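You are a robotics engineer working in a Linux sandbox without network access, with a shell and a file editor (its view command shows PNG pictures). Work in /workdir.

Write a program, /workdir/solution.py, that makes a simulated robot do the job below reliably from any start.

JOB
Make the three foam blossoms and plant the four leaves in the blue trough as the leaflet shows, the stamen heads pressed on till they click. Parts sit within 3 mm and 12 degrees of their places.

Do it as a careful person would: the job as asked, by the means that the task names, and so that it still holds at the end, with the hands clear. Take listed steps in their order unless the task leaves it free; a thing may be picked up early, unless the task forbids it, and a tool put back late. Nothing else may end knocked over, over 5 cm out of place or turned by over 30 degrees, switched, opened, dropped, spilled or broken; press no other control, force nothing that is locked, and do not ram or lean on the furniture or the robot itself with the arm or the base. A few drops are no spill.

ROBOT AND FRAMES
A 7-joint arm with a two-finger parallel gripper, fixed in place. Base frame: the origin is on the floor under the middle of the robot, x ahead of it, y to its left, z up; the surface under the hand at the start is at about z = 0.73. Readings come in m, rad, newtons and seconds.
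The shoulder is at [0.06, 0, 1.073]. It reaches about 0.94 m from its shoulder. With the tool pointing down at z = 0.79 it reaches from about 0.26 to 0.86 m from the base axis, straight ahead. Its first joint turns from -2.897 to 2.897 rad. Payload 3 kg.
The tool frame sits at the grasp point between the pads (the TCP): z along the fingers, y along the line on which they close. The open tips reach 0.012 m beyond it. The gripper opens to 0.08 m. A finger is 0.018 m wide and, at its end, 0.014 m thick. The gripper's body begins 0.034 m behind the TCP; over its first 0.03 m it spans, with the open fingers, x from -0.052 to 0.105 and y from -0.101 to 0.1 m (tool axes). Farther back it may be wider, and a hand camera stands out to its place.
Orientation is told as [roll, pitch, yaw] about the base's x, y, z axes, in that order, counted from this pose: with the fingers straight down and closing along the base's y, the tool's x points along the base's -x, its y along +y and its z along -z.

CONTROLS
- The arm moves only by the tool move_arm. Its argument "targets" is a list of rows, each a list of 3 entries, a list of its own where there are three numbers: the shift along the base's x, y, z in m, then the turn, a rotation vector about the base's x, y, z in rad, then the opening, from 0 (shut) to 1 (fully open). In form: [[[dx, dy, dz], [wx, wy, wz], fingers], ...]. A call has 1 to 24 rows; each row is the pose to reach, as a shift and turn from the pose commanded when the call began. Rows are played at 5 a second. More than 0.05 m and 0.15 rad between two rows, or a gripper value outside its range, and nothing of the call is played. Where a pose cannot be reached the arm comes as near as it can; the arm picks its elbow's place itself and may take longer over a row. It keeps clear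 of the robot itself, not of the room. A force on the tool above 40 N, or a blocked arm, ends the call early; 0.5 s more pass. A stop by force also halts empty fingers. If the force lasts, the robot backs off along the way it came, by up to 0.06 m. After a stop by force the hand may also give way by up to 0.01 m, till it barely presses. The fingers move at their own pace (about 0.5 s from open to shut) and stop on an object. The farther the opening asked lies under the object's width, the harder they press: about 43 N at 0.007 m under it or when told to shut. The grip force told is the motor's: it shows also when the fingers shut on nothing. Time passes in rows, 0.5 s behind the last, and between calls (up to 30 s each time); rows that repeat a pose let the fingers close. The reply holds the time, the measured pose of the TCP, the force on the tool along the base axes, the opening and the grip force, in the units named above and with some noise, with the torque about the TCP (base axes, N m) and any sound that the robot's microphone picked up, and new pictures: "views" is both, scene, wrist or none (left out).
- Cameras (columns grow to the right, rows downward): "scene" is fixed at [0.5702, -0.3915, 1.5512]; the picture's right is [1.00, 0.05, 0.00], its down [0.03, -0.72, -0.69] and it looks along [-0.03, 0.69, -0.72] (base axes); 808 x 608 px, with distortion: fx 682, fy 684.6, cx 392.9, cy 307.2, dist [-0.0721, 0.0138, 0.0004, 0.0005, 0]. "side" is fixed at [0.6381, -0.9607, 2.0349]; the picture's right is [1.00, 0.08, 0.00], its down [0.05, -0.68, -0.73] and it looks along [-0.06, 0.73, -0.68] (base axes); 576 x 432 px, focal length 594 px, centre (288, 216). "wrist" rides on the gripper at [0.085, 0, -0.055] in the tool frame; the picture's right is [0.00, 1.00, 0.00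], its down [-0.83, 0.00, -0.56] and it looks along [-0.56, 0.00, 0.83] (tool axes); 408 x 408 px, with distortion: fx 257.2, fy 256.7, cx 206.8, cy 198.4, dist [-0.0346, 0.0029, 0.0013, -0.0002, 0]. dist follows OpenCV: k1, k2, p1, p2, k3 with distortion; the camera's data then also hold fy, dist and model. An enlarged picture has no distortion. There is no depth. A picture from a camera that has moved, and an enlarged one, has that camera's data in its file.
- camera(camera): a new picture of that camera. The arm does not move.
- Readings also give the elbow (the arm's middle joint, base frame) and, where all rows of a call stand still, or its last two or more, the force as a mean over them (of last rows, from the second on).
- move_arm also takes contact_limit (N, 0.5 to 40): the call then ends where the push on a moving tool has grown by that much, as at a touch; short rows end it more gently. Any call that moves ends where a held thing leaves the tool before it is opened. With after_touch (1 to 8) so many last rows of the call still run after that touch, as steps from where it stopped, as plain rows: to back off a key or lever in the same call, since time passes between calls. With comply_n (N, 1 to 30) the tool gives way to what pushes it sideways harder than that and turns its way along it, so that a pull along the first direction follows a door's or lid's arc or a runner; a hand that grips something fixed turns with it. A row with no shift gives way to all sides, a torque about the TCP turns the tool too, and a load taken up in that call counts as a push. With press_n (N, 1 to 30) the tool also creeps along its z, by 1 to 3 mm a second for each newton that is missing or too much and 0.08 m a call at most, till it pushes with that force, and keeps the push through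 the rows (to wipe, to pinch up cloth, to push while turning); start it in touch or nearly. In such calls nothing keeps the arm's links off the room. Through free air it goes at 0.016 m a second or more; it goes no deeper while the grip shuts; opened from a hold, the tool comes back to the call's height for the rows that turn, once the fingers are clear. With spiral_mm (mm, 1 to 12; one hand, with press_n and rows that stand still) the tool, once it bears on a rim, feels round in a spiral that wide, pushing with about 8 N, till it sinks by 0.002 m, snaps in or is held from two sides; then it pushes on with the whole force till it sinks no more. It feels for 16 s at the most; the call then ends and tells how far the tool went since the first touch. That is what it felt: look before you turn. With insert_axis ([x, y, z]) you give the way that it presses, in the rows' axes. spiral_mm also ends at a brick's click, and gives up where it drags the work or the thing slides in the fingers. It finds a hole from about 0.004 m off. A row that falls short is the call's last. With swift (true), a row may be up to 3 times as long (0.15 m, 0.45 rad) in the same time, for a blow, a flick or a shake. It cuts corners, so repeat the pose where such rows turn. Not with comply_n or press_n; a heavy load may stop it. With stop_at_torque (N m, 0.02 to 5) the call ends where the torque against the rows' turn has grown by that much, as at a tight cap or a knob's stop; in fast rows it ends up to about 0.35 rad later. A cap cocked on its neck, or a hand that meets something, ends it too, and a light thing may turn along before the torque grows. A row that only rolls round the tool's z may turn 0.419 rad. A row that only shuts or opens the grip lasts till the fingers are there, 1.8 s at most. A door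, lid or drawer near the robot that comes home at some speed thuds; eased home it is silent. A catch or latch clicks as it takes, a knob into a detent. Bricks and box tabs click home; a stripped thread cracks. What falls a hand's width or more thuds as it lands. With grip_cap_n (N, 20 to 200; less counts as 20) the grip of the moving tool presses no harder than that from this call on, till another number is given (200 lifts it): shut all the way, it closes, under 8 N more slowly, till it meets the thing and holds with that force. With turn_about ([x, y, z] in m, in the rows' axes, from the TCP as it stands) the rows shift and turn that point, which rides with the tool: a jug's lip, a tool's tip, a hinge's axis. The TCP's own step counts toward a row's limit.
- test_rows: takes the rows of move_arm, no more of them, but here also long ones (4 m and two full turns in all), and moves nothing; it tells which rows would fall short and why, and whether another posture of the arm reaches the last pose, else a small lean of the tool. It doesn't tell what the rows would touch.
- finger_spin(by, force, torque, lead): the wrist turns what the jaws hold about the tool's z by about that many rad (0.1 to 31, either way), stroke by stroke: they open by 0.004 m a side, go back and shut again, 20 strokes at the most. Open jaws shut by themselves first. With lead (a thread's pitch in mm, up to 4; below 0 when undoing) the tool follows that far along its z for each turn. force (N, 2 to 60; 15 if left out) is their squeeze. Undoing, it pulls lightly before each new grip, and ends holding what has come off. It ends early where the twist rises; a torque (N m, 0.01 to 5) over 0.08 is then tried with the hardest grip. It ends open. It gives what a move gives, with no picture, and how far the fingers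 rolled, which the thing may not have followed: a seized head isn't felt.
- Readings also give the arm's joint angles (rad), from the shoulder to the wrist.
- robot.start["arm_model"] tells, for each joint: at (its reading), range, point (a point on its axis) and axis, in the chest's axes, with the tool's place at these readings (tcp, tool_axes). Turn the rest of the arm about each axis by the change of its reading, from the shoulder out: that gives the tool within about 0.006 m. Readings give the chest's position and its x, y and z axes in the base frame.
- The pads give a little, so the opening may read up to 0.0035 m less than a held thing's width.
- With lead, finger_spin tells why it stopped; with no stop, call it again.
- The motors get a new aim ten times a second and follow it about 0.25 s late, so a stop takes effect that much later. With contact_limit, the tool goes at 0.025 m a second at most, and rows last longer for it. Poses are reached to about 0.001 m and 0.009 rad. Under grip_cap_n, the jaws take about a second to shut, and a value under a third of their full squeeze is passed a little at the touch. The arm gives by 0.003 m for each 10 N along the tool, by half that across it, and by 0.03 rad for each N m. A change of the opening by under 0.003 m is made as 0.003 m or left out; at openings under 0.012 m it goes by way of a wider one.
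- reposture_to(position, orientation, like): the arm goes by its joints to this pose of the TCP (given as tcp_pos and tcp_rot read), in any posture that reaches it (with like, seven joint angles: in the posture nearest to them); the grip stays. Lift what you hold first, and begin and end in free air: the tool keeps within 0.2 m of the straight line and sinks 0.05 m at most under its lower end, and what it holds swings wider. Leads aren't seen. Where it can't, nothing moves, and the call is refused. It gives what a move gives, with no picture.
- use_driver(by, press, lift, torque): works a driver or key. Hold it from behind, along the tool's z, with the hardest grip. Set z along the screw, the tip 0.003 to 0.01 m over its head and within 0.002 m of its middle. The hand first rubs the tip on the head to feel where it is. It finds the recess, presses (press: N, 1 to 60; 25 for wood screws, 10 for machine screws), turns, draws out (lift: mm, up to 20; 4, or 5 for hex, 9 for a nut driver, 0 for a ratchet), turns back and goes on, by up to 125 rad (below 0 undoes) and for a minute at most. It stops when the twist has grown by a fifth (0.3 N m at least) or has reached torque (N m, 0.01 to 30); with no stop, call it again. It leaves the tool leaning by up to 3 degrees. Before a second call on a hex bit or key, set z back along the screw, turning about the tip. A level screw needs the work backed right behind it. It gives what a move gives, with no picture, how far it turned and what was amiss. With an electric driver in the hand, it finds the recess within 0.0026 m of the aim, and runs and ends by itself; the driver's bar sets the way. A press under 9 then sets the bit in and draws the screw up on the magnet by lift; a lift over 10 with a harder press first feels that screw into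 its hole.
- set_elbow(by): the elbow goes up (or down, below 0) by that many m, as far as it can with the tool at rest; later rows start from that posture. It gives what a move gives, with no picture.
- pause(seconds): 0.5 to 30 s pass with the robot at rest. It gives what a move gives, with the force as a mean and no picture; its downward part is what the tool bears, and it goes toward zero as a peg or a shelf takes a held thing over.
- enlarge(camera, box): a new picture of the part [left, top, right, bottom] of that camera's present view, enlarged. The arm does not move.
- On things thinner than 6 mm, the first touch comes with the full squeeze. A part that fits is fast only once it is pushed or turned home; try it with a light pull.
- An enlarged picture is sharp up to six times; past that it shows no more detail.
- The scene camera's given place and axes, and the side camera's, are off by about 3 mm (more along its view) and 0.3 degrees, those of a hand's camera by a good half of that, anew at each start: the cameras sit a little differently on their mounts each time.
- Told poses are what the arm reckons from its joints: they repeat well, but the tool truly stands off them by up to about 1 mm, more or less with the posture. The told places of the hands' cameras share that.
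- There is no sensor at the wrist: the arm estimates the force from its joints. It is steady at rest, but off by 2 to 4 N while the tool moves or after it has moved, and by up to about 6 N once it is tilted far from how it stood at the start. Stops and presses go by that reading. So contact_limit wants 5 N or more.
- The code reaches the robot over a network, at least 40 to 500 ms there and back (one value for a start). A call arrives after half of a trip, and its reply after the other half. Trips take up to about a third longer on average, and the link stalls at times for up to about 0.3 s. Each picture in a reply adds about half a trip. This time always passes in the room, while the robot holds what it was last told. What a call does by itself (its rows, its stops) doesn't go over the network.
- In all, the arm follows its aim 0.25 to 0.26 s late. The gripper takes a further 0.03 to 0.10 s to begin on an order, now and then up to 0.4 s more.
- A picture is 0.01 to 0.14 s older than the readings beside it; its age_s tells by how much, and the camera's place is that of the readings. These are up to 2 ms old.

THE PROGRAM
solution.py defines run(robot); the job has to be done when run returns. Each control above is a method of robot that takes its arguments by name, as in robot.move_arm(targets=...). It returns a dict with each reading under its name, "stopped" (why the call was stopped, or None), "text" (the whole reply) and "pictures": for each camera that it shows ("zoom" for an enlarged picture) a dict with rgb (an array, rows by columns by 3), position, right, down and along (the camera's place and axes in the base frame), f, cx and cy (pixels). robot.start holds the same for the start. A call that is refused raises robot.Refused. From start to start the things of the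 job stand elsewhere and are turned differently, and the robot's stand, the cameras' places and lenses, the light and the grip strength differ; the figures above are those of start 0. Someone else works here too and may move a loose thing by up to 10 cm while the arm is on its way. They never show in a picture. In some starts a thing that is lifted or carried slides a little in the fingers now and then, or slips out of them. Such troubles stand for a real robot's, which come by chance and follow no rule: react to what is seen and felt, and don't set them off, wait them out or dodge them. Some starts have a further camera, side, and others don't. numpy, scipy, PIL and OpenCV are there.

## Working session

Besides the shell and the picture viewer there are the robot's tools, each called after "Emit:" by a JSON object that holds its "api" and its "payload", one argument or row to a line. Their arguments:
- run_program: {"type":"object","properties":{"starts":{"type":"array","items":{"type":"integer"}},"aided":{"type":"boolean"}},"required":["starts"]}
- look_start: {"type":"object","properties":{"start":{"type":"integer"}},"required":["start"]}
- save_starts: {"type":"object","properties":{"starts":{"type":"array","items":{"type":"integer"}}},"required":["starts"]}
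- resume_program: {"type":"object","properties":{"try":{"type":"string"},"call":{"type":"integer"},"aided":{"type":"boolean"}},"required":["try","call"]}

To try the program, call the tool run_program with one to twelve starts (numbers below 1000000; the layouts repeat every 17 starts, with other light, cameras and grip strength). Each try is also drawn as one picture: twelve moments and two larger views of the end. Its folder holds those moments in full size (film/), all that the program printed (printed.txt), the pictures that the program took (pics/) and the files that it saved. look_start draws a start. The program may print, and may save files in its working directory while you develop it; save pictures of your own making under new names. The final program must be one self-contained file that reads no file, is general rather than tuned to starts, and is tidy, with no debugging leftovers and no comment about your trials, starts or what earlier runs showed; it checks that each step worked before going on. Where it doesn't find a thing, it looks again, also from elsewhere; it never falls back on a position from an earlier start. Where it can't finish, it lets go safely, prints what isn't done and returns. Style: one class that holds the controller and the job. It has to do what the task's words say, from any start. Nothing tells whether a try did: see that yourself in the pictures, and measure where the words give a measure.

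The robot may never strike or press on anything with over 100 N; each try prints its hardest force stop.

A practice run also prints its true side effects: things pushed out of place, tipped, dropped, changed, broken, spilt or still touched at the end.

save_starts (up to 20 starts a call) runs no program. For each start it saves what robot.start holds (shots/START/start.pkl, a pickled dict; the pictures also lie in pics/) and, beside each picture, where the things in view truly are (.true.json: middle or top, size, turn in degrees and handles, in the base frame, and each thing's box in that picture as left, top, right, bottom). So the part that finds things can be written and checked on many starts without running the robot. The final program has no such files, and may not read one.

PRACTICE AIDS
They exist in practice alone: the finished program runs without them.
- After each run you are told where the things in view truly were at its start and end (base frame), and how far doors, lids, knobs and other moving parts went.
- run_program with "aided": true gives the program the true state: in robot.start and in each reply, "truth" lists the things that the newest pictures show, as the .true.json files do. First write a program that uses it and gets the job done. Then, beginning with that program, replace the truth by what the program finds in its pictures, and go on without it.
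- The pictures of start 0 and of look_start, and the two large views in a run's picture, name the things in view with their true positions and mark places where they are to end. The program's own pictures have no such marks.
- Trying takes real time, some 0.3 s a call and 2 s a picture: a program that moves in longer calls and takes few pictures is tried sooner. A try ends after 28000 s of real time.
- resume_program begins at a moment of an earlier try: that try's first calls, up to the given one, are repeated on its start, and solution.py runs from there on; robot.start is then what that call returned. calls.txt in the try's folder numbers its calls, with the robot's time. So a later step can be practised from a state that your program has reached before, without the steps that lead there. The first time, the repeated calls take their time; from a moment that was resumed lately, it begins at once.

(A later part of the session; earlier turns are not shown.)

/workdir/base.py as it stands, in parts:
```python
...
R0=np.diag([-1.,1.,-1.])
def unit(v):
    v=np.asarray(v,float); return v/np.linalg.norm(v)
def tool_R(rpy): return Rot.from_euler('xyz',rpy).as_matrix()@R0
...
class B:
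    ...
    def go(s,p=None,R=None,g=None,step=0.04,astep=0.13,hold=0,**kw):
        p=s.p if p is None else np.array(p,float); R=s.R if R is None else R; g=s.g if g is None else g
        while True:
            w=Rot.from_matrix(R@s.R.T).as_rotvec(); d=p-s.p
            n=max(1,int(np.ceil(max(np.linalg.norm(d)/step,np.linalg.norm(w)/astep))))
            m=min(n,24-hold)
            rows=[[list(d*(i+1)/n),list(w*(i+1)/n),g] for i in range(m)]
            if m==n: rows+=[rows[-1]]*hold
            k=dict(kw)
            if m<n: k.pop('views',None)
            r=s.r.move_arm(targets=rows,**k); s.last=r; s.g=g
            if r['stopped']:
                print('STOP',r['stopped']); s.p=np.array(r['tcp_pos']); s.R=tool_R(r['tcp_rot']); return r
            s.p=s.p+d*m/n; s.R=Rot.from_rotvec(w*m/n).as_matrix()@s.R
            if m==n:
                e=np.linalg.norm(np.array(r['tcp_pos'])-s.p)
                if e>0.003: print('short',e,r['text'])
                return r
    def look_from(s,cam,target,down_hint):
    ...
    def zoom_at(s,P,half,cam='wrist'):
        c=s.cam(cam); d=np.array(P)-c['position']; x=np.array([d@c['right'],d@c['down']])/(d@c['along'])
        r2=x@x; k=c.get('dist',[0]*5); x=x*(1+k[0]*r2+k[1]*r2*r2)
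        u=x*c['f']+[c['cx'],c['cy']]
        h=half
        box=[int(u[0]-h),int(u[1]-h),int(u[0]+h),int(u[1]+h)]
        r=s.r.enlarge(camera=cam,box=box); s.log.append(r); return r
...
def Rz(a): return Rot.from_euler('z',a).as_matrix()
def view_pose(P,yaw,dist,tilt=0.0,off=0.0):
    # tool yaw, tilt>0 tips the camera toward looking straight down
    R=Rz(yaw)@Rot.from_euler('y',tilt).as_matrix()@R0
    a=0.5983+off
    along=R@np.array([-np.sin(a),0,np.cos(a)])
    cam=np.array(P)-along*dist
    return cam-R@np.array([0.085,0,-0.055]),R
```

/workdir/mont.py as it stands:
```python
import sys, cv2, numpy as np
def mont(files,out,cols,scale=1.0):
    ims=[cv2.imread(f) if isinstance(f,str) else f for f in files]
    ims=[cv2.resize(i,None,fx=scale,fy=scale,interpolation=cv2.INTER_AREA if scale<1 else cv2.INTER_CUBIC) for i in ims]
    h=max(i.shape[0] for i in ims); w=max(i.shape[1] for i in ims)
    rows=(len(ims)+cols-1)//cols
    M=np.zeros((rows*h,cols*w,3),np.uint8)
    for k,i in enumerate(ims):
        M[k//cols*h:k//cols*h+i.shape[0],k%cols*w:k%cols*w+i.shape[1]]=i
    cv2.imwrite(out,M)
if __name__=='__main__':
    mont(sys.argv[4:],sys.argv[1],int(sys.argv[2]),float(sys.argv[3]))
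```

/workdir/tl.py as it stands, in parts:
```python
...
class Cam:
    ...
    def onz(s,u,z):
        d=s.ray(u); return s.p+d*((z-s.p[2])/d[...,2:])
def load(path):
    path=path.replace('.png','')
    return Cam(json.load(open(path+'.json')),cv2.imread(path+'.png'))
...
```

View /workdir/v/a.png

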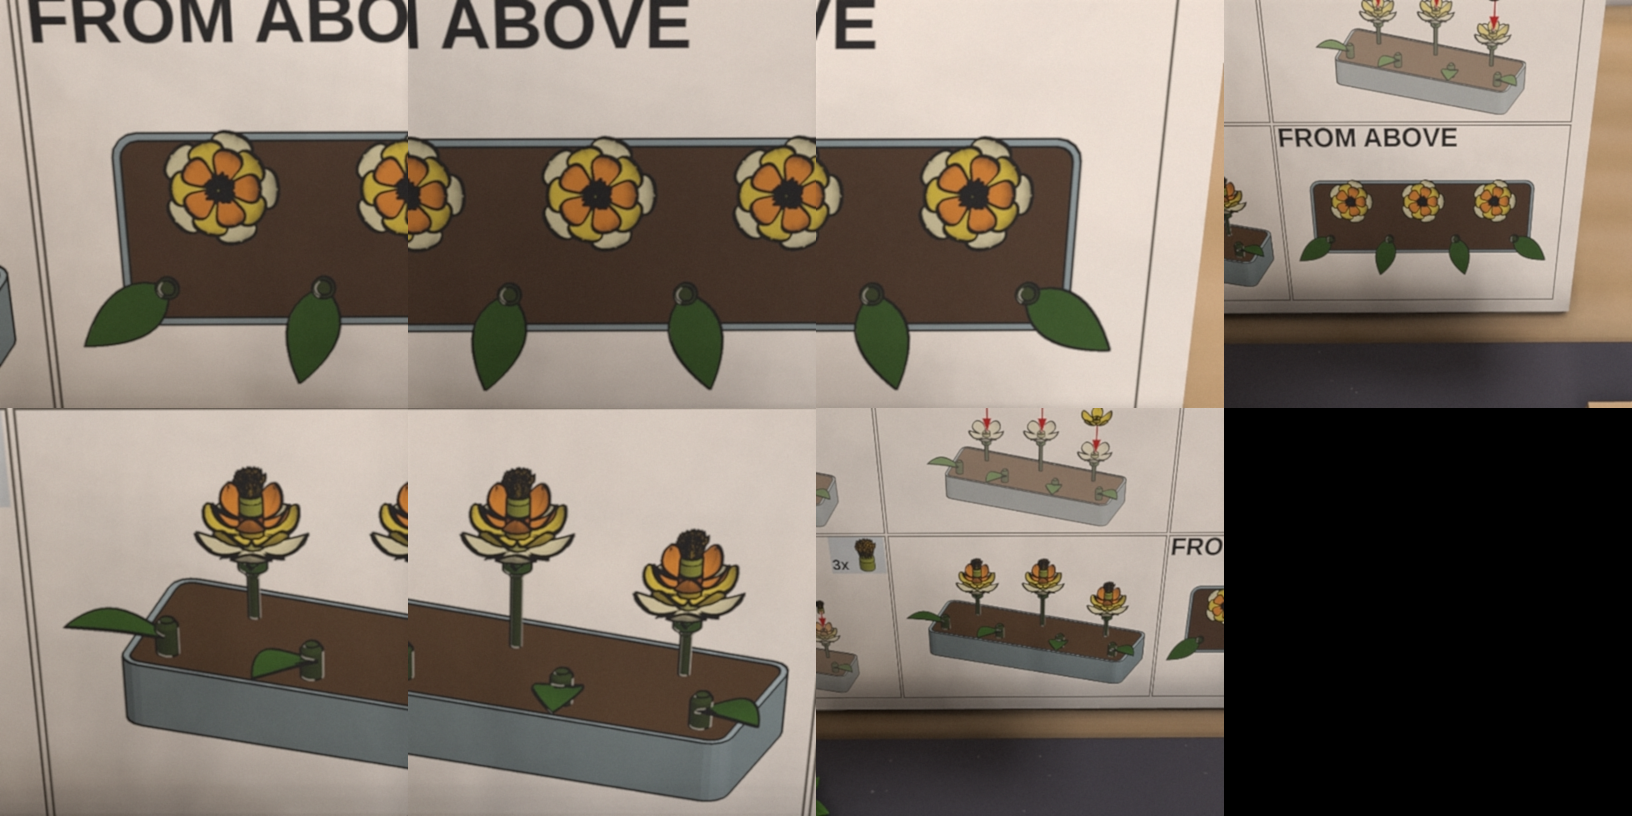

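View /workdir/v/b.png

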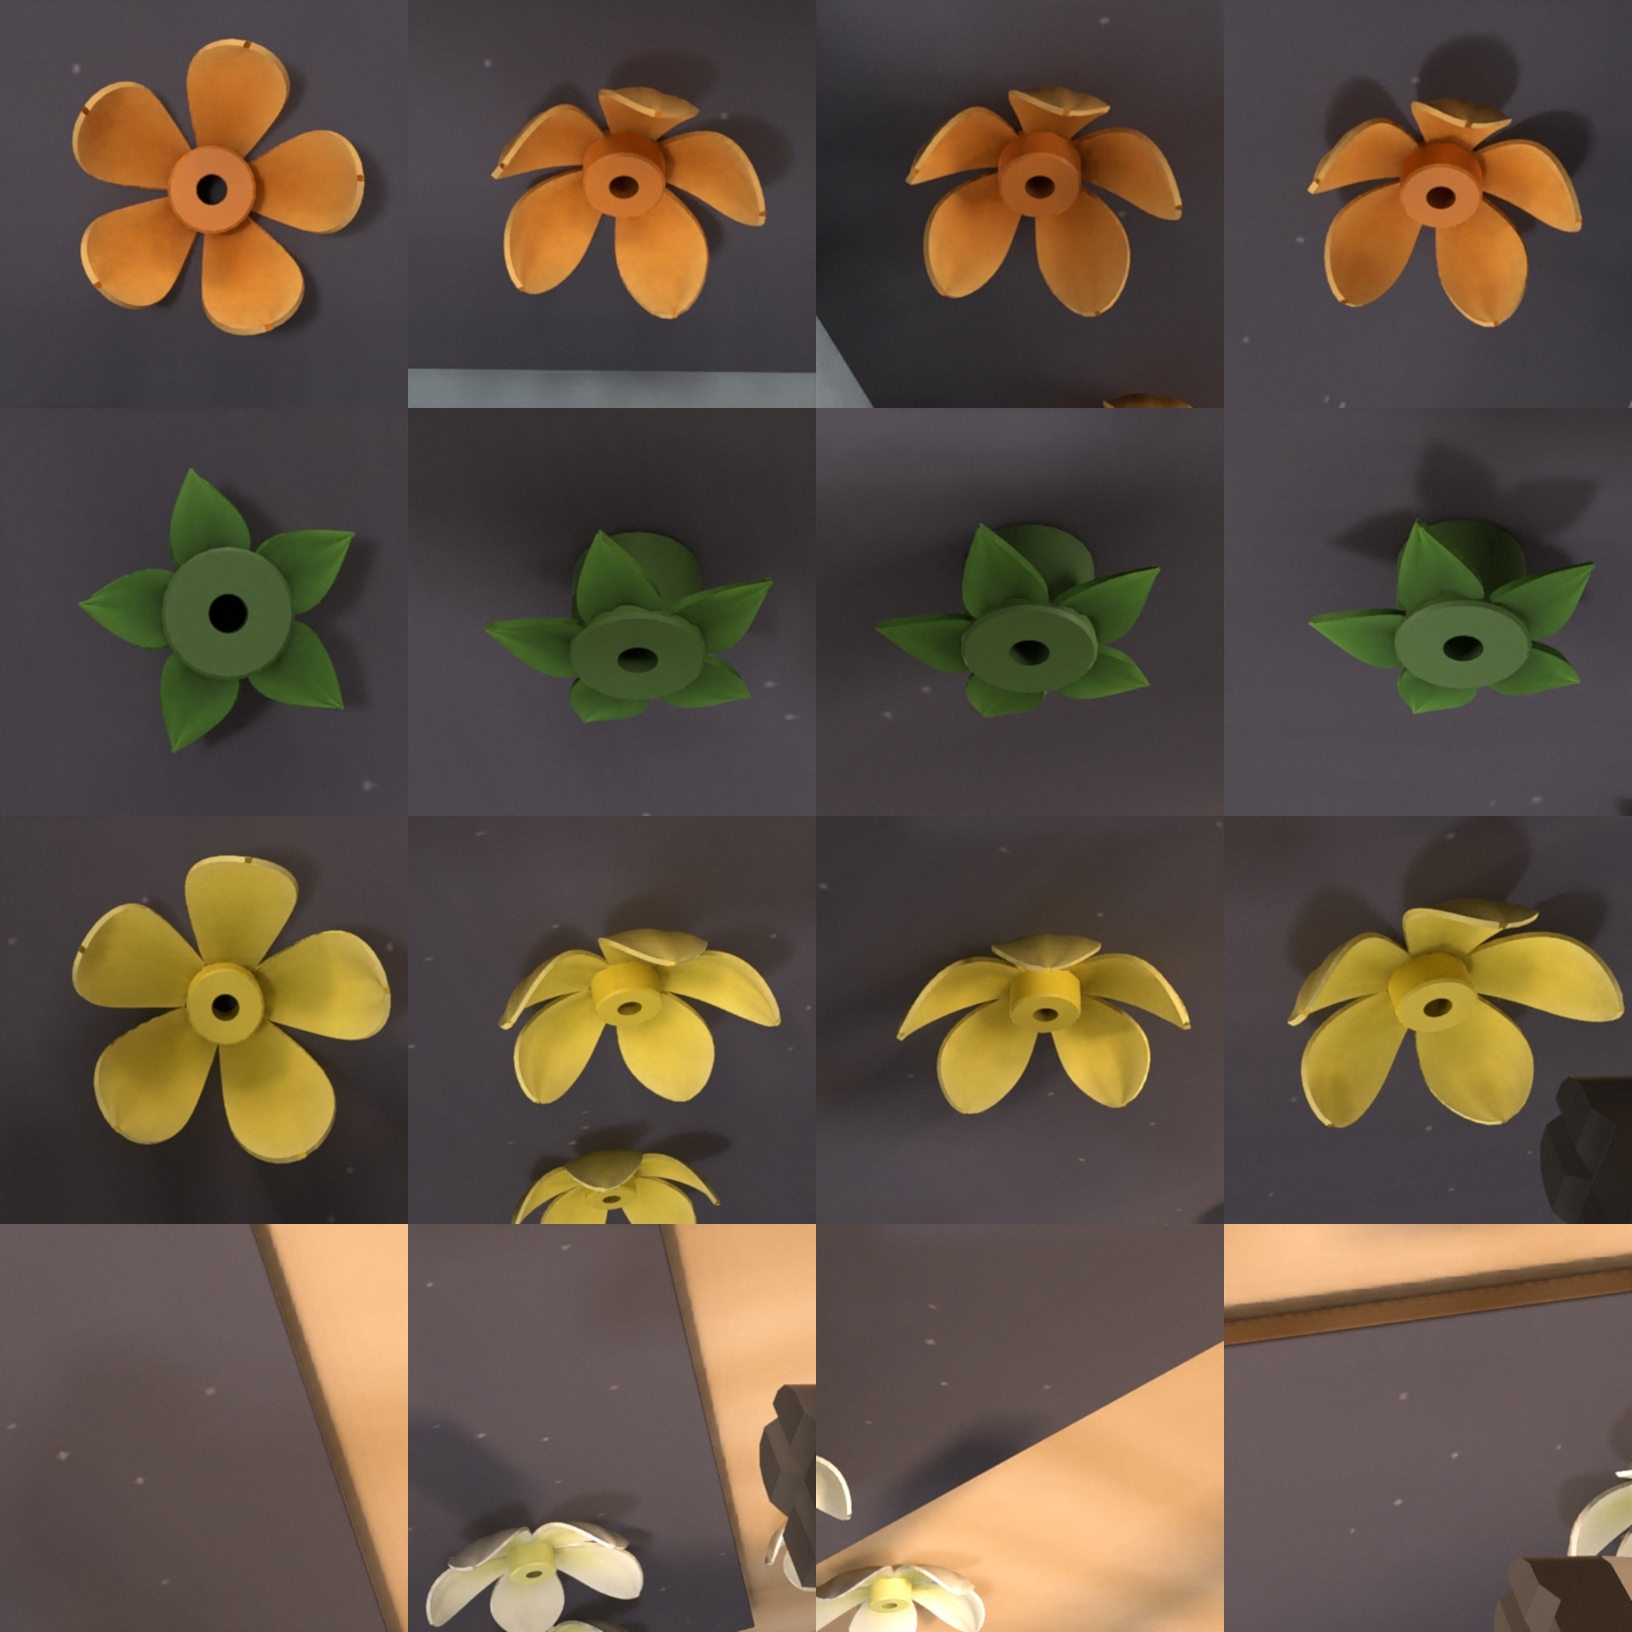

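```bash
cd /workdir; python3 - <<'EOF'
s=open('base.py').read()
s=s.replace("if e>0.003: print('short',e,r['text'])","if e>0.003:\n                    print('short',round(e,4)); s.p=np.array(r['tcp_pos']); s.R=tool_R(r['tcp_rot'])")
open('base.py','w').write(s)
EOF
cat > t1.py <<'EOF'
def run(robot):
    b=B(robot)
    ex=unit([0.2994,-0.2946,0]);ey=unit([0.1035,0.1039,0.261])
    fa=np.array([0.8167,0.4858,0.7811])
    r=b.go([0.62,0.30,1.05],Rz(0.78)@R0)
    s3=fa+ey*0.175
    p,R=view_pose(s3,0.78,0.17,-0.35); b.go(p,R,hold=2)
    for d in(ex*-0.025+ey*0.01,ex*0.02+ey*0.01,ex*0.052+ey*0.03): b.zoom_at(s3+d,34)
    b.go(b.p+[-0.1,-0.1,0.03])
    s4=fa+ey*0.0875-ex*0.27
    p,R=view_pose(s4,0.78,0.17,-0.2); b.go(p+[-0.1,-0.1,0.03],R);b.go(p,R,hold=2)
    for d in(ex*-0.02+ey*0.0,ex*0.02+ey*0.0,ex*0.052+ey*0.03): b.zoom_at(s4+d,34)
    b.go(b.p+[-0.1,-0.1,0.05])
    sc=robot.start['pictures']['scene']
    hd=[]
    for name,P,h in [('leaf',(0.596,0.127,0.744),.04),('leaf2',(0.636,0.105,0.749),.04),('head',(0.722,0.205,0.743),0.02)]:
        b.go(b.p+[0,0,0.05])
        for yaw,tilt,dist,off in((0.,0.6,0.17,0),(0.,0,0.16,0.1),(1.4,0,0.16,0.1),(-1.4,0,0.16,0.1)):
            p,R=view_pose(P,yaw,dist,tilt,off); b.go(p,R,hold=2)
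            b.zoom_at(P,int(max(34,h/dist*257*1.1)))
    b.go([0.5,0.1,1.0],R0)
    P=np.array([0.56,-0.03,1.17])
    al=unit(P-sc['position'])
    z=unit(np.array([0,0,-1.])-al*(al@[0,0,-1.])); y=unit(np.cross(z,al))
    for Rt in (np.array([np.cross(y,z),y,z]).T,np.array([np.cross(-al,z),-al,z]).T):
        Rt=np.array(Rt)
        if (Rt@R0.T).trace()<0: Rt=Rt@np.diag([-1,-1,1])
        r=b.go(P,Rt,g=0.3,hold=4); print(r['tcp_pos'],r['tcp_rot'],r['grip_width'])
        b.zoom_at(P,60,'scene'); b.zoom_at(P-z*0.08,220,'scene')
    robot.camera(camera='wrist'); b.zoom_at(b.p,60)
    pickle.dump([{k:v for k,v in r.items() if k!='pictures'} for r in b.log],open('log.pkl','wb'))
EOF
cat base.py t1.py > solution.py; python3 - <<'EOF'
from tl import *
z=load('runs/002_start0/pics/009_zoom')
print(z.onz(np.array([[247,338],[483,331],[698,463],[591,366],[491,459],[384,559]]),0.742))
EOF
```

```text
[[0.7147 0.2143 0.742 ]
 [0.8152 0.2229 0.742 ]
 [0.893  0.1603 0.742 ]
 [0.8579 0.2067 0.742 ]
 [0.8094 0.1582 0.742 ]
 [0.7607 0.1094 0.742 ]]
```

```bash
cd /workdir; sed -i 's/(0.722,0.205,0.743)/(0.7147,0.2143,0.742)/' t1.py; cat base.py t1.py > solution.py
```

```text
(no output)
```

Emit:
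{"api": "run_program", "payload": {
  "starts": [0]
}}

```text
start 0: the program crashed; ended at 78 s after 43 calls; force stops 0; side effects: none; picture: runs/005_start0/film.png
truly, at the start (base frame, m): calyx middle [0.358, 0.471, 0.742], turned -120.0 degrees; large petal layer middle [0.419, 0.75, 0.742], turned -120.0 degrees; medium petal layer middle [0.287, 0.539, 0.743], turned 120.0 degrees; small petal layer middle [0.478, 0.445, 0.744], turned -141.0 degrees; calyx middle [0.43, 0.472, 0.742], turned 124.0 degrees; large petal layer middle [0.295, 0.694, 0.742], turned 26.0 degrees; medium petal layer middle [0.392, 0.619, 0.743], turned -11.0 degrees; small petal layer middle [0.52, 0.397, 0.744], turned 140.0 degrees; calyx middle [0.583, 0.597, 0.742], turned 15.0 degrees; large petal layer middle [0.332, 0.806, 0.736], turned -136.0 degrees; medium petal layer middle [0.459, 0.667, 0.743], turned -138.0 degrees; small petal layer middle [0.585, 0.33, 0.744], turned 55.0 degrees; leaf pick middle [0.596, 0.127, 0.744], turned -65.0 degrees; leaf pick middle [0.783, 0.033, 0.745], turned 45.0 degrees; leaf pick middle [0.636, 0.105, 0.749], turned -119.0 degrees; leaf pick middle [0.838, 0.341, 0.751], turned 64.0 degrees
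truly, at the end (base frame, m): calyx middle [0.358, 0.471, 0.742], turned -120.0 degrees; large petal layer middle [0.419, 0.75, 0.742], turned -120.0 degrees; medium petal layer middle [0.287, 0.539, 0.743], turned 120.0 degrees; small petal layer middle [0.478, 0.445, 0.744], turned -141.0 degrees; calyx middle [0.43, 0.472, 0.742], turned 124.0 degrees; large petal layer middle [0.295, 0.694, 0.742], turned 26.0 degrees; medium petal layer middle [0.392, 0.619, 0.743], turned -11.0 degrees; small petal layer middle [0.52, 0.397, 0.744], turned 140.0 degrees; calyx middle [0.583, 0.597, 0.742], turned 15.0 degrees; large petal layer middle [0.332, 0.806, 0.736], turned -136.0 degrees; medium petal layer middle [0.459, 0.667, 0.743], turned -138.0 degrees; small petal layer middle [0.585, 0.33, 0.744], turned 55.0 degrees; leaf pick middle [0.596, 0.127, 0.744], turned -65.0 degrees; leaf pick middle [0.783, 0.033, 0.745], turned 45.0 degrees; leaf pick middle [0.636, 0.105, 0.749], turned -119.0 degrees; leaf pick middle [0.838, 0.341, 0.751], turned 64.0 degrees
short 0.1082
short 0.0531
short 0.027
[0.5594, -0.0296, 1.1709] [0.003, -0.808, -1.548] 0.0235
Traceback (most recent call last):
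  File "solution.py", line 87, in run
    b.zoom_at(P,60,'scene'); b.zoom_at(P-z*0.08,220,'scene')
                             ~~~~~~~~~^^^^^^^^^^^^^^^^^^^^^^
  File "solution.py", line 42, in zoom_at
    r=s.r.enlarge(camera=cam,box=box); s.log.append(r); return r
Refused: -12 is not a number from 0 to 608
```

```bash
cd /workdir; python3 - <<'EOF'
import glob,cv2
from mont import mont
f=sorted(glob.glob('runs/005_start0/pics/*zoom.png')); print(len(f))
mont([cv2.rotate(cv2.imread(x),cv2.ROTATE_180) for x in f[:6]],'v/a.png',3)
mont(f[6:18],'v/b.png',4)
mont(f[18:22],'v/c.png',4,0.65)
EOF
```

```text
19
```

View /workdir/v/a.png

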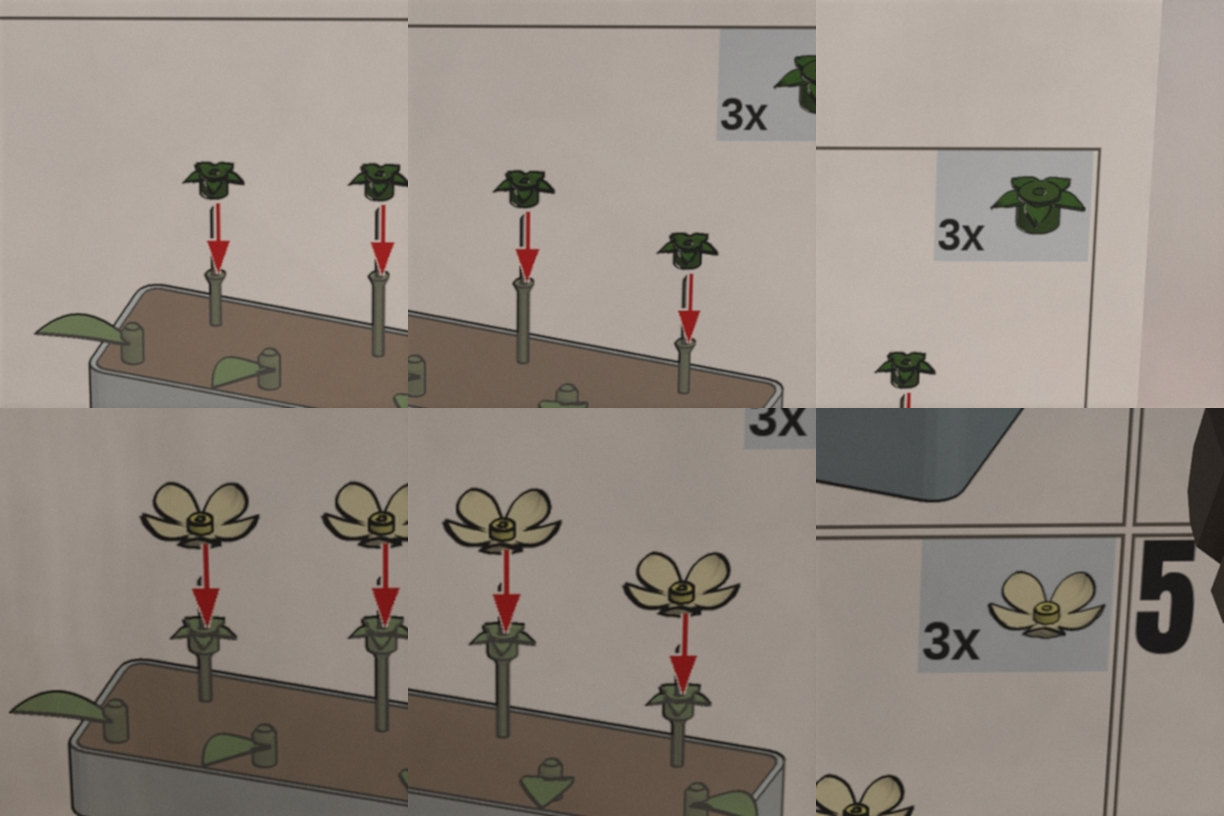

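View /workdir/v/b.png

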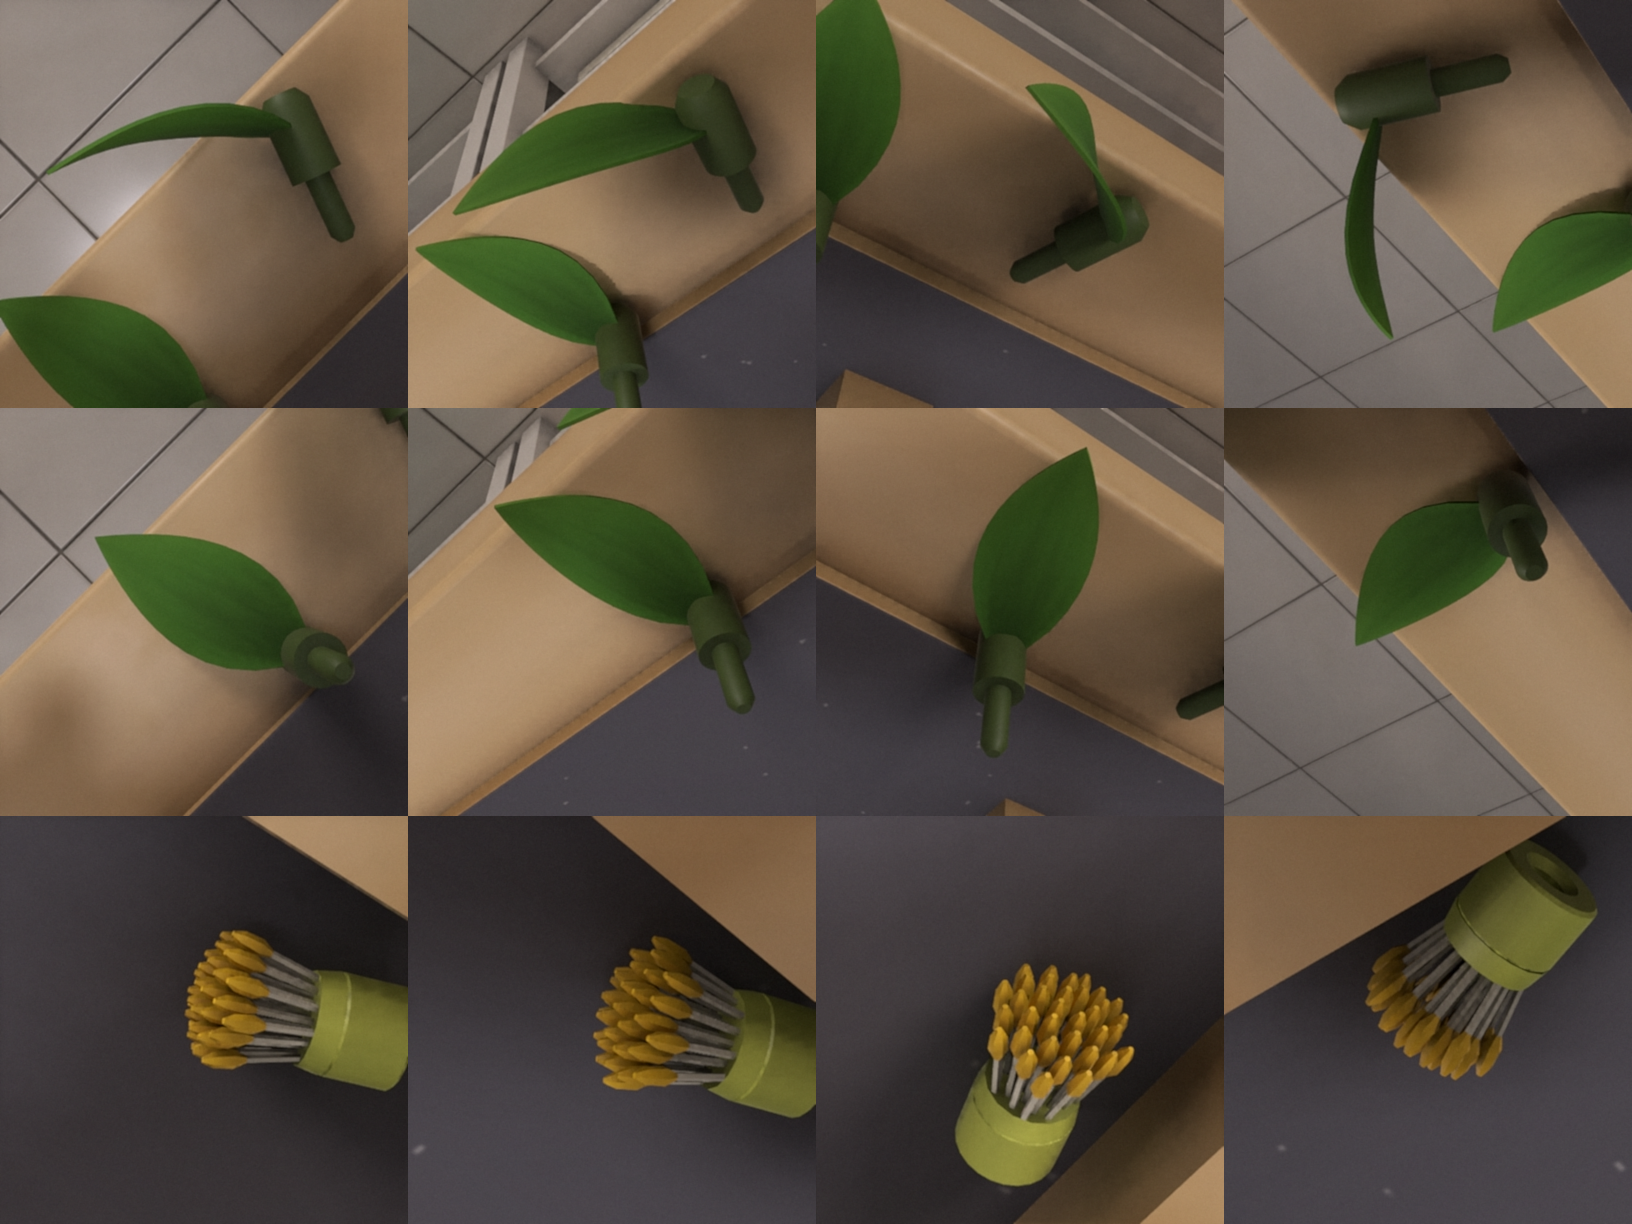

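View /workdir/v/c.png

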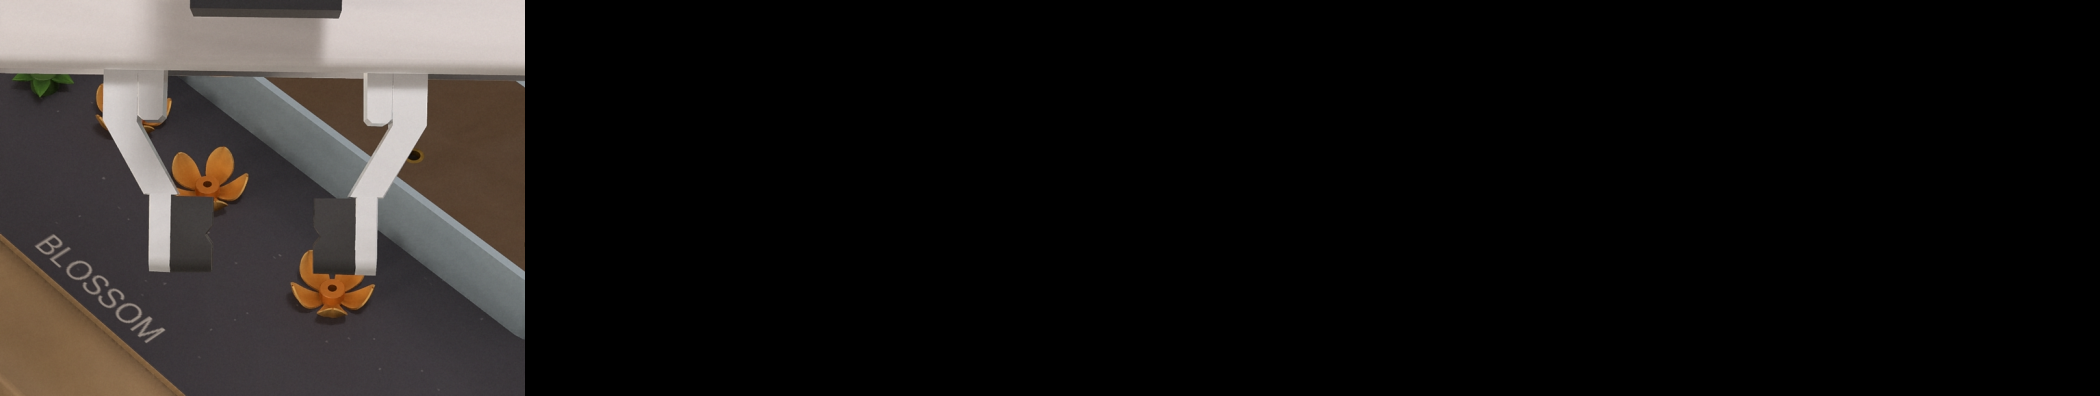

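```bash
cd /workdir; python3 - <<'EOF'
s=open('base.py').read()
s=s.replace("box=[int(u[0]-h),int(u[1]-h),int(u[0]+h),int(u[1]+h)]","H,W=c['rgb'].shape[:2]; u=np.clip(u,h,[W-h,H-h]); box=[int(u[0]-h),int(u[1]-h),int(u[0]+h),int(u[1]+h)]")
s+='''
def tru(b,P,name=None):
    r=b.r.camera(camera='scene'); r2=b.r.camera(camera='wrist')
    T=[t for t in r['truth']+r2['truth'] if name is None or t['name'].startswith(name)]
    return min(T,key=lambda t:np.linalg.norm(np.array(t['centre'])-P))
def brief(r): return 'p%s w%.4f f%.1f F%s %s'%(r['tcp_pos'],r['grip_width'],r['finger_force'],r['wrist_force'],r['stopped'])
'''
open('base.py','w').write(s)
EOF
cat > t1.py <<'EOF'
def run(robot):
    b=B(robot)
    for name,P,yaw,W in [('small',(0.52,0.397),140,.04),('medium',(0.392,0.619),-11,.049),('large',(0.295,0.694),26,.057),('calyx',(0.358,0.471),-120,.033)]:
        b.go([P[0],P[1],0.86],Rz(0.8)@R0,g=1)
        t=tru(b,np.array([*P,0.74]),name); P=t['centre']; yaw=t['yaw']
        a=(yaw+90-40+18)%36-18+40
        b.go([P[0],P[1],0.80],Rz(np.radians(a))@R0,g=(W+0.014)/0.08)
        r=b.go([P[0],P[1],0.7495],step=0.015,hold=2)
        b.zoom_at([P[0],P[1],0.743],100)
        r=b.go(g=0,hold=6,grip_cap_n=20); print(name,brief(r))
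        b.zoom_at([P[0],P[1],0.743],100)
        r=b.go(b.p+[0,0,0.04],step=0.01,hold=2); print(brief(r))
        b.zoom_at(b.p-[0,0,.006],100)
        t=tru(b,b.p,name); print(t['centre'],t['yaw'],t['tilt'],'was',P,yaw)
        r=b.go(g=0,hold=6,grip_cap_n=200); print(brief(r))
        b.zoom_at(b.p-[0,0,.006],100)
        r=b.go(b.p-[0,0,0.039],step=0.01,hold=2); print(brief(r))
        b.go(g=(W+0.014)/0.08,hold=3); b.go(b.p+[0,0,0.1])
EOF
cat base.py t1.py > solution.py
```

```text
(no output)
```

Emit:
{"api": "run_program", "payload": {
  "starts": [0],
  "aided": true
}}

```text
start 0: the program ran to its end; ended at 90 s after 68 calls; force stops 0; side effects: none; picture: runs/006_start0/film.png
truly, at the start (base frame, m): calyx middle [0.358, 0.471, 0.742], turned -120.0 degrees; large petal layer middle [0.419, 0.75, 0.742], turned -120.0 degrees; medium petal layer middle [0.287, 0.539, 0.743], turned 120.0 degrees; small petal layer middle [0.478, 0.445, 0.744], turned -141.0 degrees; calyx middle [0.43, 0.472, 0.742], turned 124.0 degrees; large petal layer middle [0.295, 0.694, 0.742], turned 26.0 degrees; medium petal layer middle [0.392, 0.619, 0.743], turned -11.0 degrees; small petal layer middle [0.52, 0.397, 0.744], turned 140.0 degrees; calyx middle [0.583, 0.597, 0.742], turned 15.0 degrees; large petal layer middle [0.332, 0.806, 0.736], turned -136.0 degrees; medium petal layer middle [0.459, 0.667, 0.743], turned -138.0 degrees; small petal layer middle [0.585, 0.33, 0.744], turned 55.0 degrees; leaf pick middle [0.596, 0.127, 0.744], turned -65.0 degrees; leaf pick middle [0.783, 0.033, 0.745], turned 45.0 degrees; leaf pick middle [0.636, 0.105, 0.749], turned -119.0 degrees; leaf pick middle [0.838, 0.341, 0.751], turned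 64.0 degrees
truly, at the end (base frame, m): calyx middle [0.364, 0.477, 0.742], turned -103.0 degrees; large petal layer middle [0.419, 0.75, 0.742], turned -120.0 degrees; medium petal layer middle [0.287, 0.539, 0.743], turned 120.0 degrees; small petal layer middle [0.478, 0.445, 0.744], turned -141.0 degrees; calyx middle [0.43, 0.472, 0.742], turned 124.0 degrees; large petal layer middle [0.294, 0.695, 0.742], turned 26.0 degrees; medium petal layer middle [0.393, 0.618, 0.743], turned -11.0 degrees; small petal layer middle [0.518, 0.396, 0.744], turned 138.0 degrees; calyx middle [0.583, 0.597, 0.742], turned 15.0 degrees; large petal layer middle [0.332, 0.806, 0.736], turned -136.0 degrees; medium petal layer middle [0.459, 0.667, 0.743], turned -138.0 degrees; small petal layer middle [0.585, 0.33, 0.744], turned 55.0 degrees; leaf pick middle [0.596, 0.127, 0.744], turned -65.0 degrees; leaf pick middle [0.783, 0.033, 0.745], turned 45.0 degrees; leaf pick middle [0.636, 0.105, 0.749], turned -119.0 degrees; leaf pick middle [0.838, 0.341, 0.751], turned 64.0 degrees
small p[0.5202, 0.3975, 0.7499] w0.0246 f18.0 F[-0.1, -0.8, 0.8] None
p[0.5201, 0.3971, 0.7893] w0.0246 f17.9 F[0.3, 0.0, -0.8] None
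[0.519, 0.395, 0.783] 138.0 1 was [0.52, 0.397, 0.744] 140.0
p[0.5201, 0.3971, 0.7893] w0.0216 f40.8 F[0.2, 0.1, -0.9] None
p[0.5197, 0.3974, 0.7505] w0.0216 f41.3 F[-1.4, -1.3, 0.4] None
medium p[0.3918, 0.6192, 0.7499] w0.0315 f17.3 F[-1.4, 0.9, -0.1] None
p[0.3916, 0.6191, 0.7897] w0.0290 f17.4 F[-0.7, -0.3, 1.1] None
[0.393, 0.618, 0.783] -11.0 1 was [0.392, 0.619, 0.743] -11.0
p[0.3916, 0.6191, 0.7897] w0.0254 f40.8 F[-0.7, -0.3, 1.1] None
p[0.3915, 0.619, 0.7508] w0.0254 f40.6 F[-0.8, -1.6, 0.2] None
large p[0.2951, 0.6944, 0.75] w0.0338 f18.2 F[-0.2, -0.6, 0.5] None
p[0.295, 0.6943, 0.7898] w0.0336 f18.7 F[-0.6, -1.2, 0.0] None
[0.294, 0.695, 0.783] 26.0 1 was [0.295, 0.694, 0.742] 26.0
p[0.295, 0.6943, 0.7897] w0.0298 f39.9 F[-0.7, -1.2, 0.1] None
p[0.2949, 0.6942, 0.7506] w0.0298 f39.4 F[-0.3, -0.6, -0.6] None
STOP stopped in row 1: the held thing left the tool; the commanded pose is now the measured one
calyx p[0.3581, 0.471, 0.7501] w0.0187 f13.5 F[-1.3, -0.8, 0.9] stopped in row 1: the held thing left the tool; the commanded pose is now the measured one
p[0.3581, 0.4709, 0.79] w0.0137 f18.0 F[-0.1, -1.0, -0.4] None
[0.367, 0.479, 0.785] -99.0 21 was [0.358, 0.471, 0.742] -120.0
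p[0.3581, 0.4709, 0.7899] w0.0120 f42.8 F[-0.1, -1.0, -0.4] None
p[0.3575, 0.4709, 0.751] w0.0120 f42.8 F[-0.9, -0.9, -0.2] None
```

```bash
cd /workdir; python3 mont.py v/a.png 4 0.9 runs/006_start0/pics/*zoom.png
```

```text
(no output)
```

View /workdir/v/a.png

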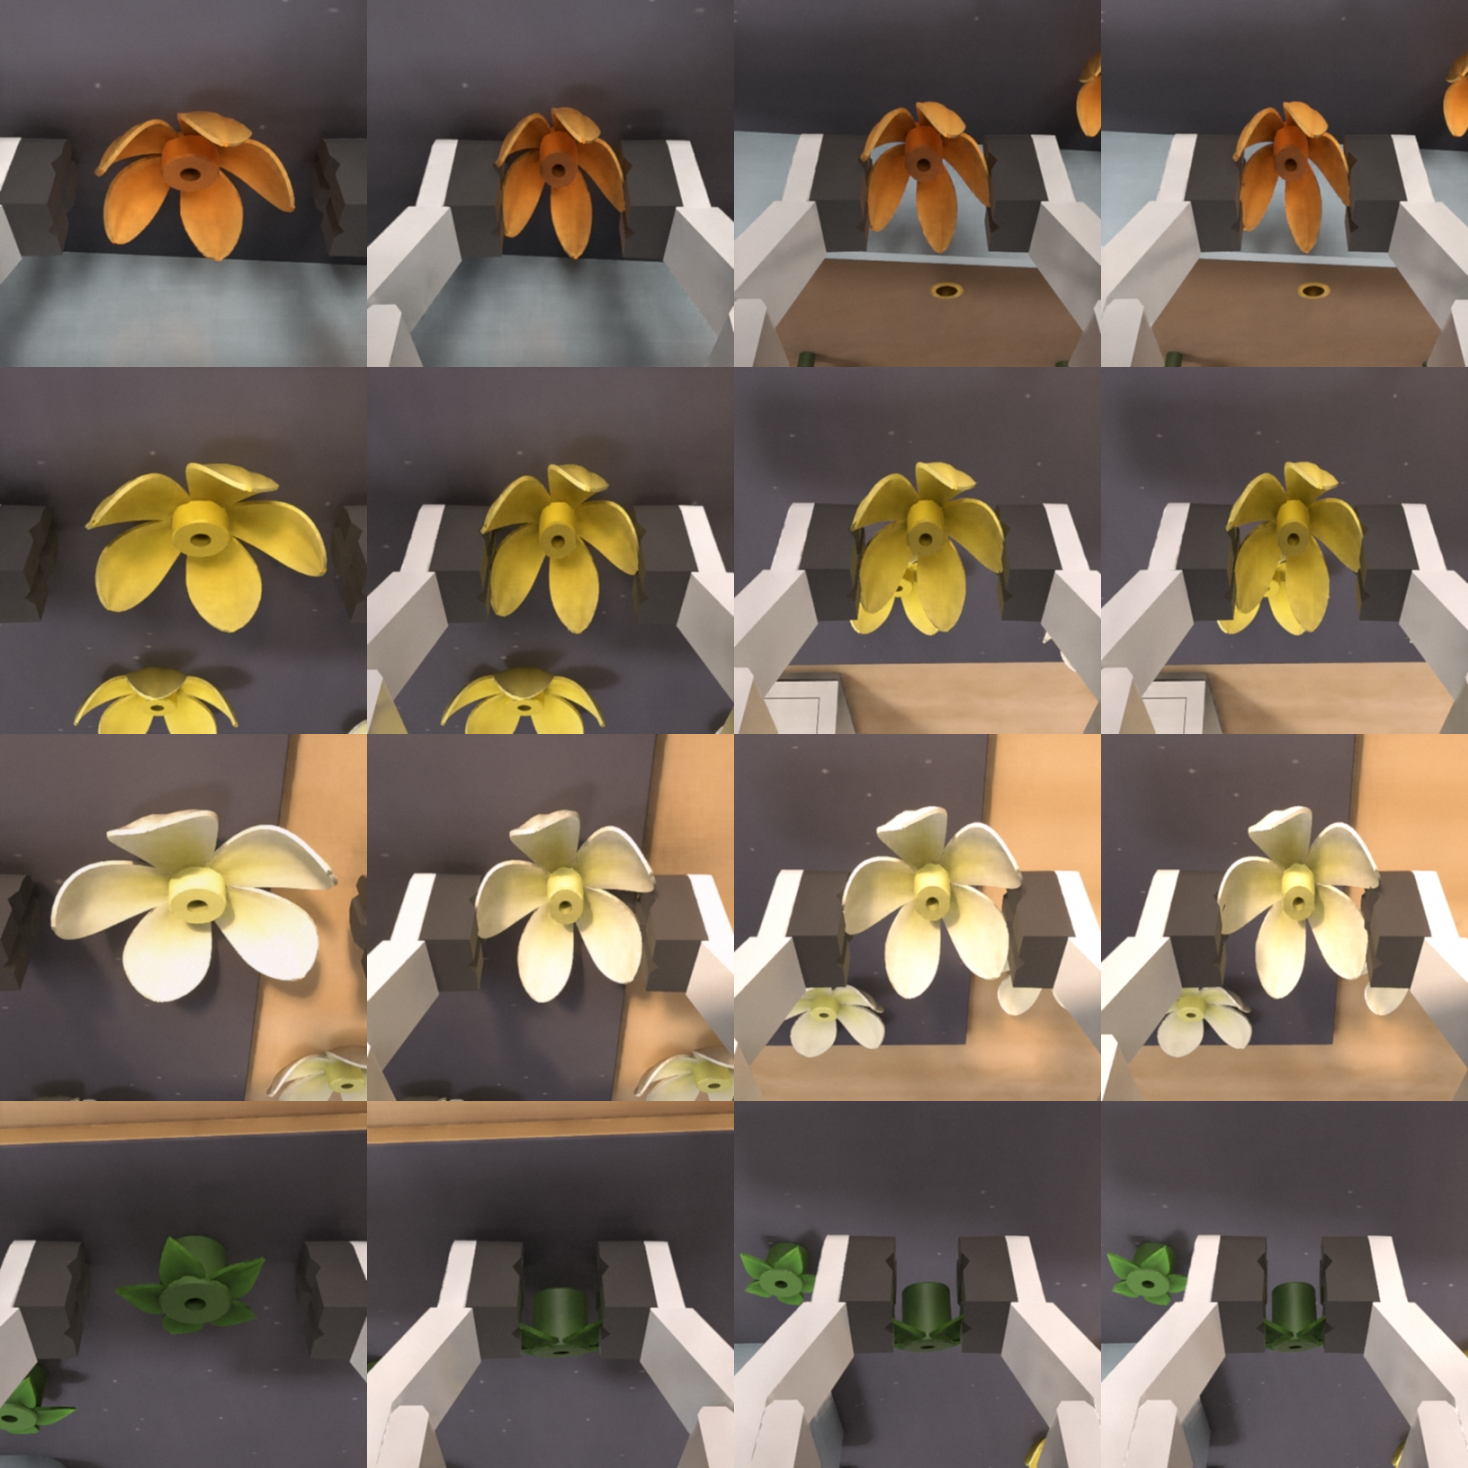

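```bash
cd /workdir
python3 - <<'EOF'
import glob,cv2
from mont import mont
f=sorted(glob.glob('runs/004_start0/pics/*zoom.png'))
mont(f[7:19:2]+['runs/004_start0/pics/012_wrist.png','runs/004_start0/pics/018_wrist.png'],'v/a.png',4,0.8)
EOF
```

```text
(no output)
```

View /workdir/v/a.png

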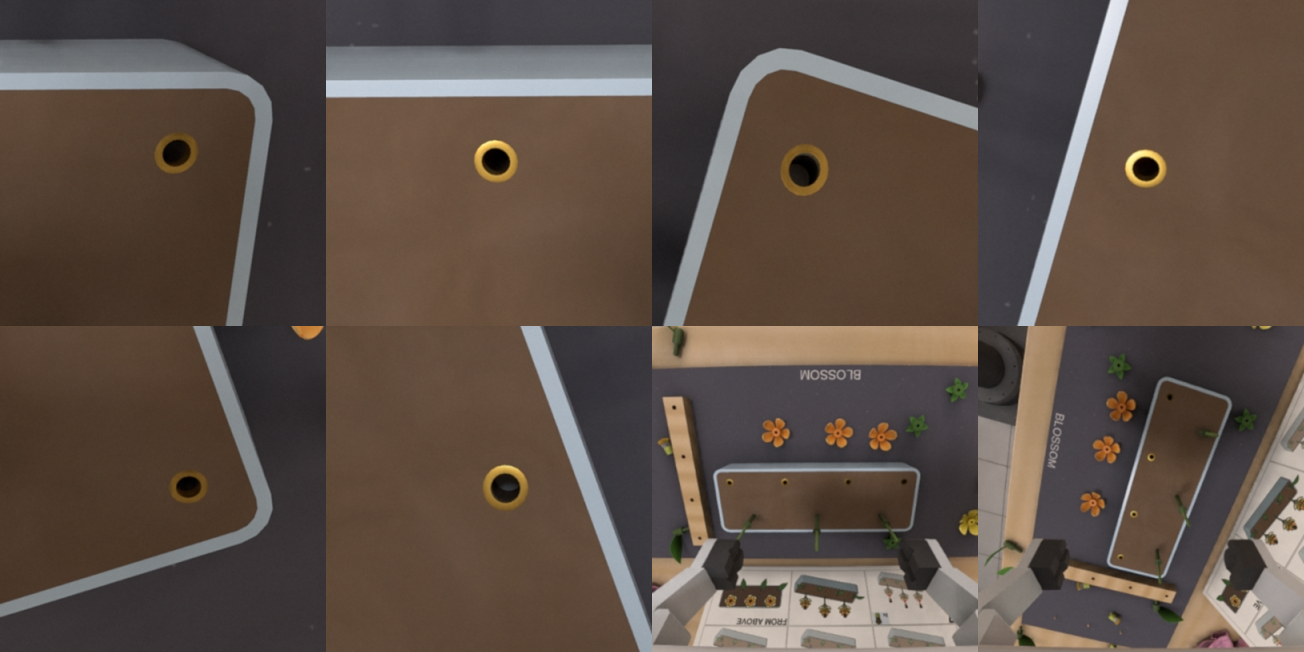

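```bash
cd /workdir; cat >> base.py <<'EOF'
def dump(b,name='log.pkl'):
    pickle.dump(b.log,open(name,'wb'))
EOF
cat > t1.py <<'EOF'
def run(robot):
    b=B(robot)
    H=np.array([(0.5007,0.5153,0.766),(0.5584,0.4548,0.766),(0.6224,0.3889,0.766),(0.6792,0.3312,0.766)])
    S=np.array([(0.5576,0.5227,0.843),(0.6258,0.4568,0.86),(0.6938,0.3895,0.842)])
    T=np.array([0.605,0.44,0.77])
    def shot(tag,P=None,h=None):
        if P is None: r=robot.camera(camera='wrist'); b.log.append(r)
        else: r=b.zoom_at(P,h)
        r['tag']=tag
    for yaw,tilt,dist,off in((0.78,0.3,0.32,-0.15),(-0.6,0.1,0.32,-0.15),(2.2,0.1,0.32,-0.15),(0.78,-0.2,0.28,-0.15),(0.0,0.0,0.26,-0.15),(1.6,0.0,0.26,-0.15),(0.78,0,0.42,0)):
        p,R=view_pose(T,yaw,dist,tilt,off); r=b.go(p,R); a=r['tcp_pos']
        shot('full'); print(np.round(p,4),a,b.log[-1]['tcp_pos'])
        shot('half',T,130)
        for P in H: shot('hole',P,40)
        for P in S: shot('stem',P-[0,0,0.03],70)
    # insertion-like postures
    for i in range(3):
      for yaw in (0.1,0.78,1.5):
        b.go(S[i]+[0,0,0.06],Rz(yaw)@R0,g=0.5)
        shot('full'); shot('stem',S[i]-[0,0,0.025],70)
    b.go([0.66,0.25,0.95],R0,g=1)
    for yaw in (-0.6,0.3,1.4):
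        p,R=view_pose([0.76,0.22,0.74],yaw,0.27,0.,-0.15); b.go(p,R)
        shot('rackfull')
        for P in [(0.8579,0.2067,0.74),(0.8094,0.1582,0.74),(0.7607,0.1094,0.74)]: shot('peg',P,34)
        shot('rack',(0.68,0.22,0.75),70); shot('rack',(0.77,0.32,0.75),70)
    dump(b)
EOF
cat base.py t1.py > solution.py
```

```text
(no output)
```

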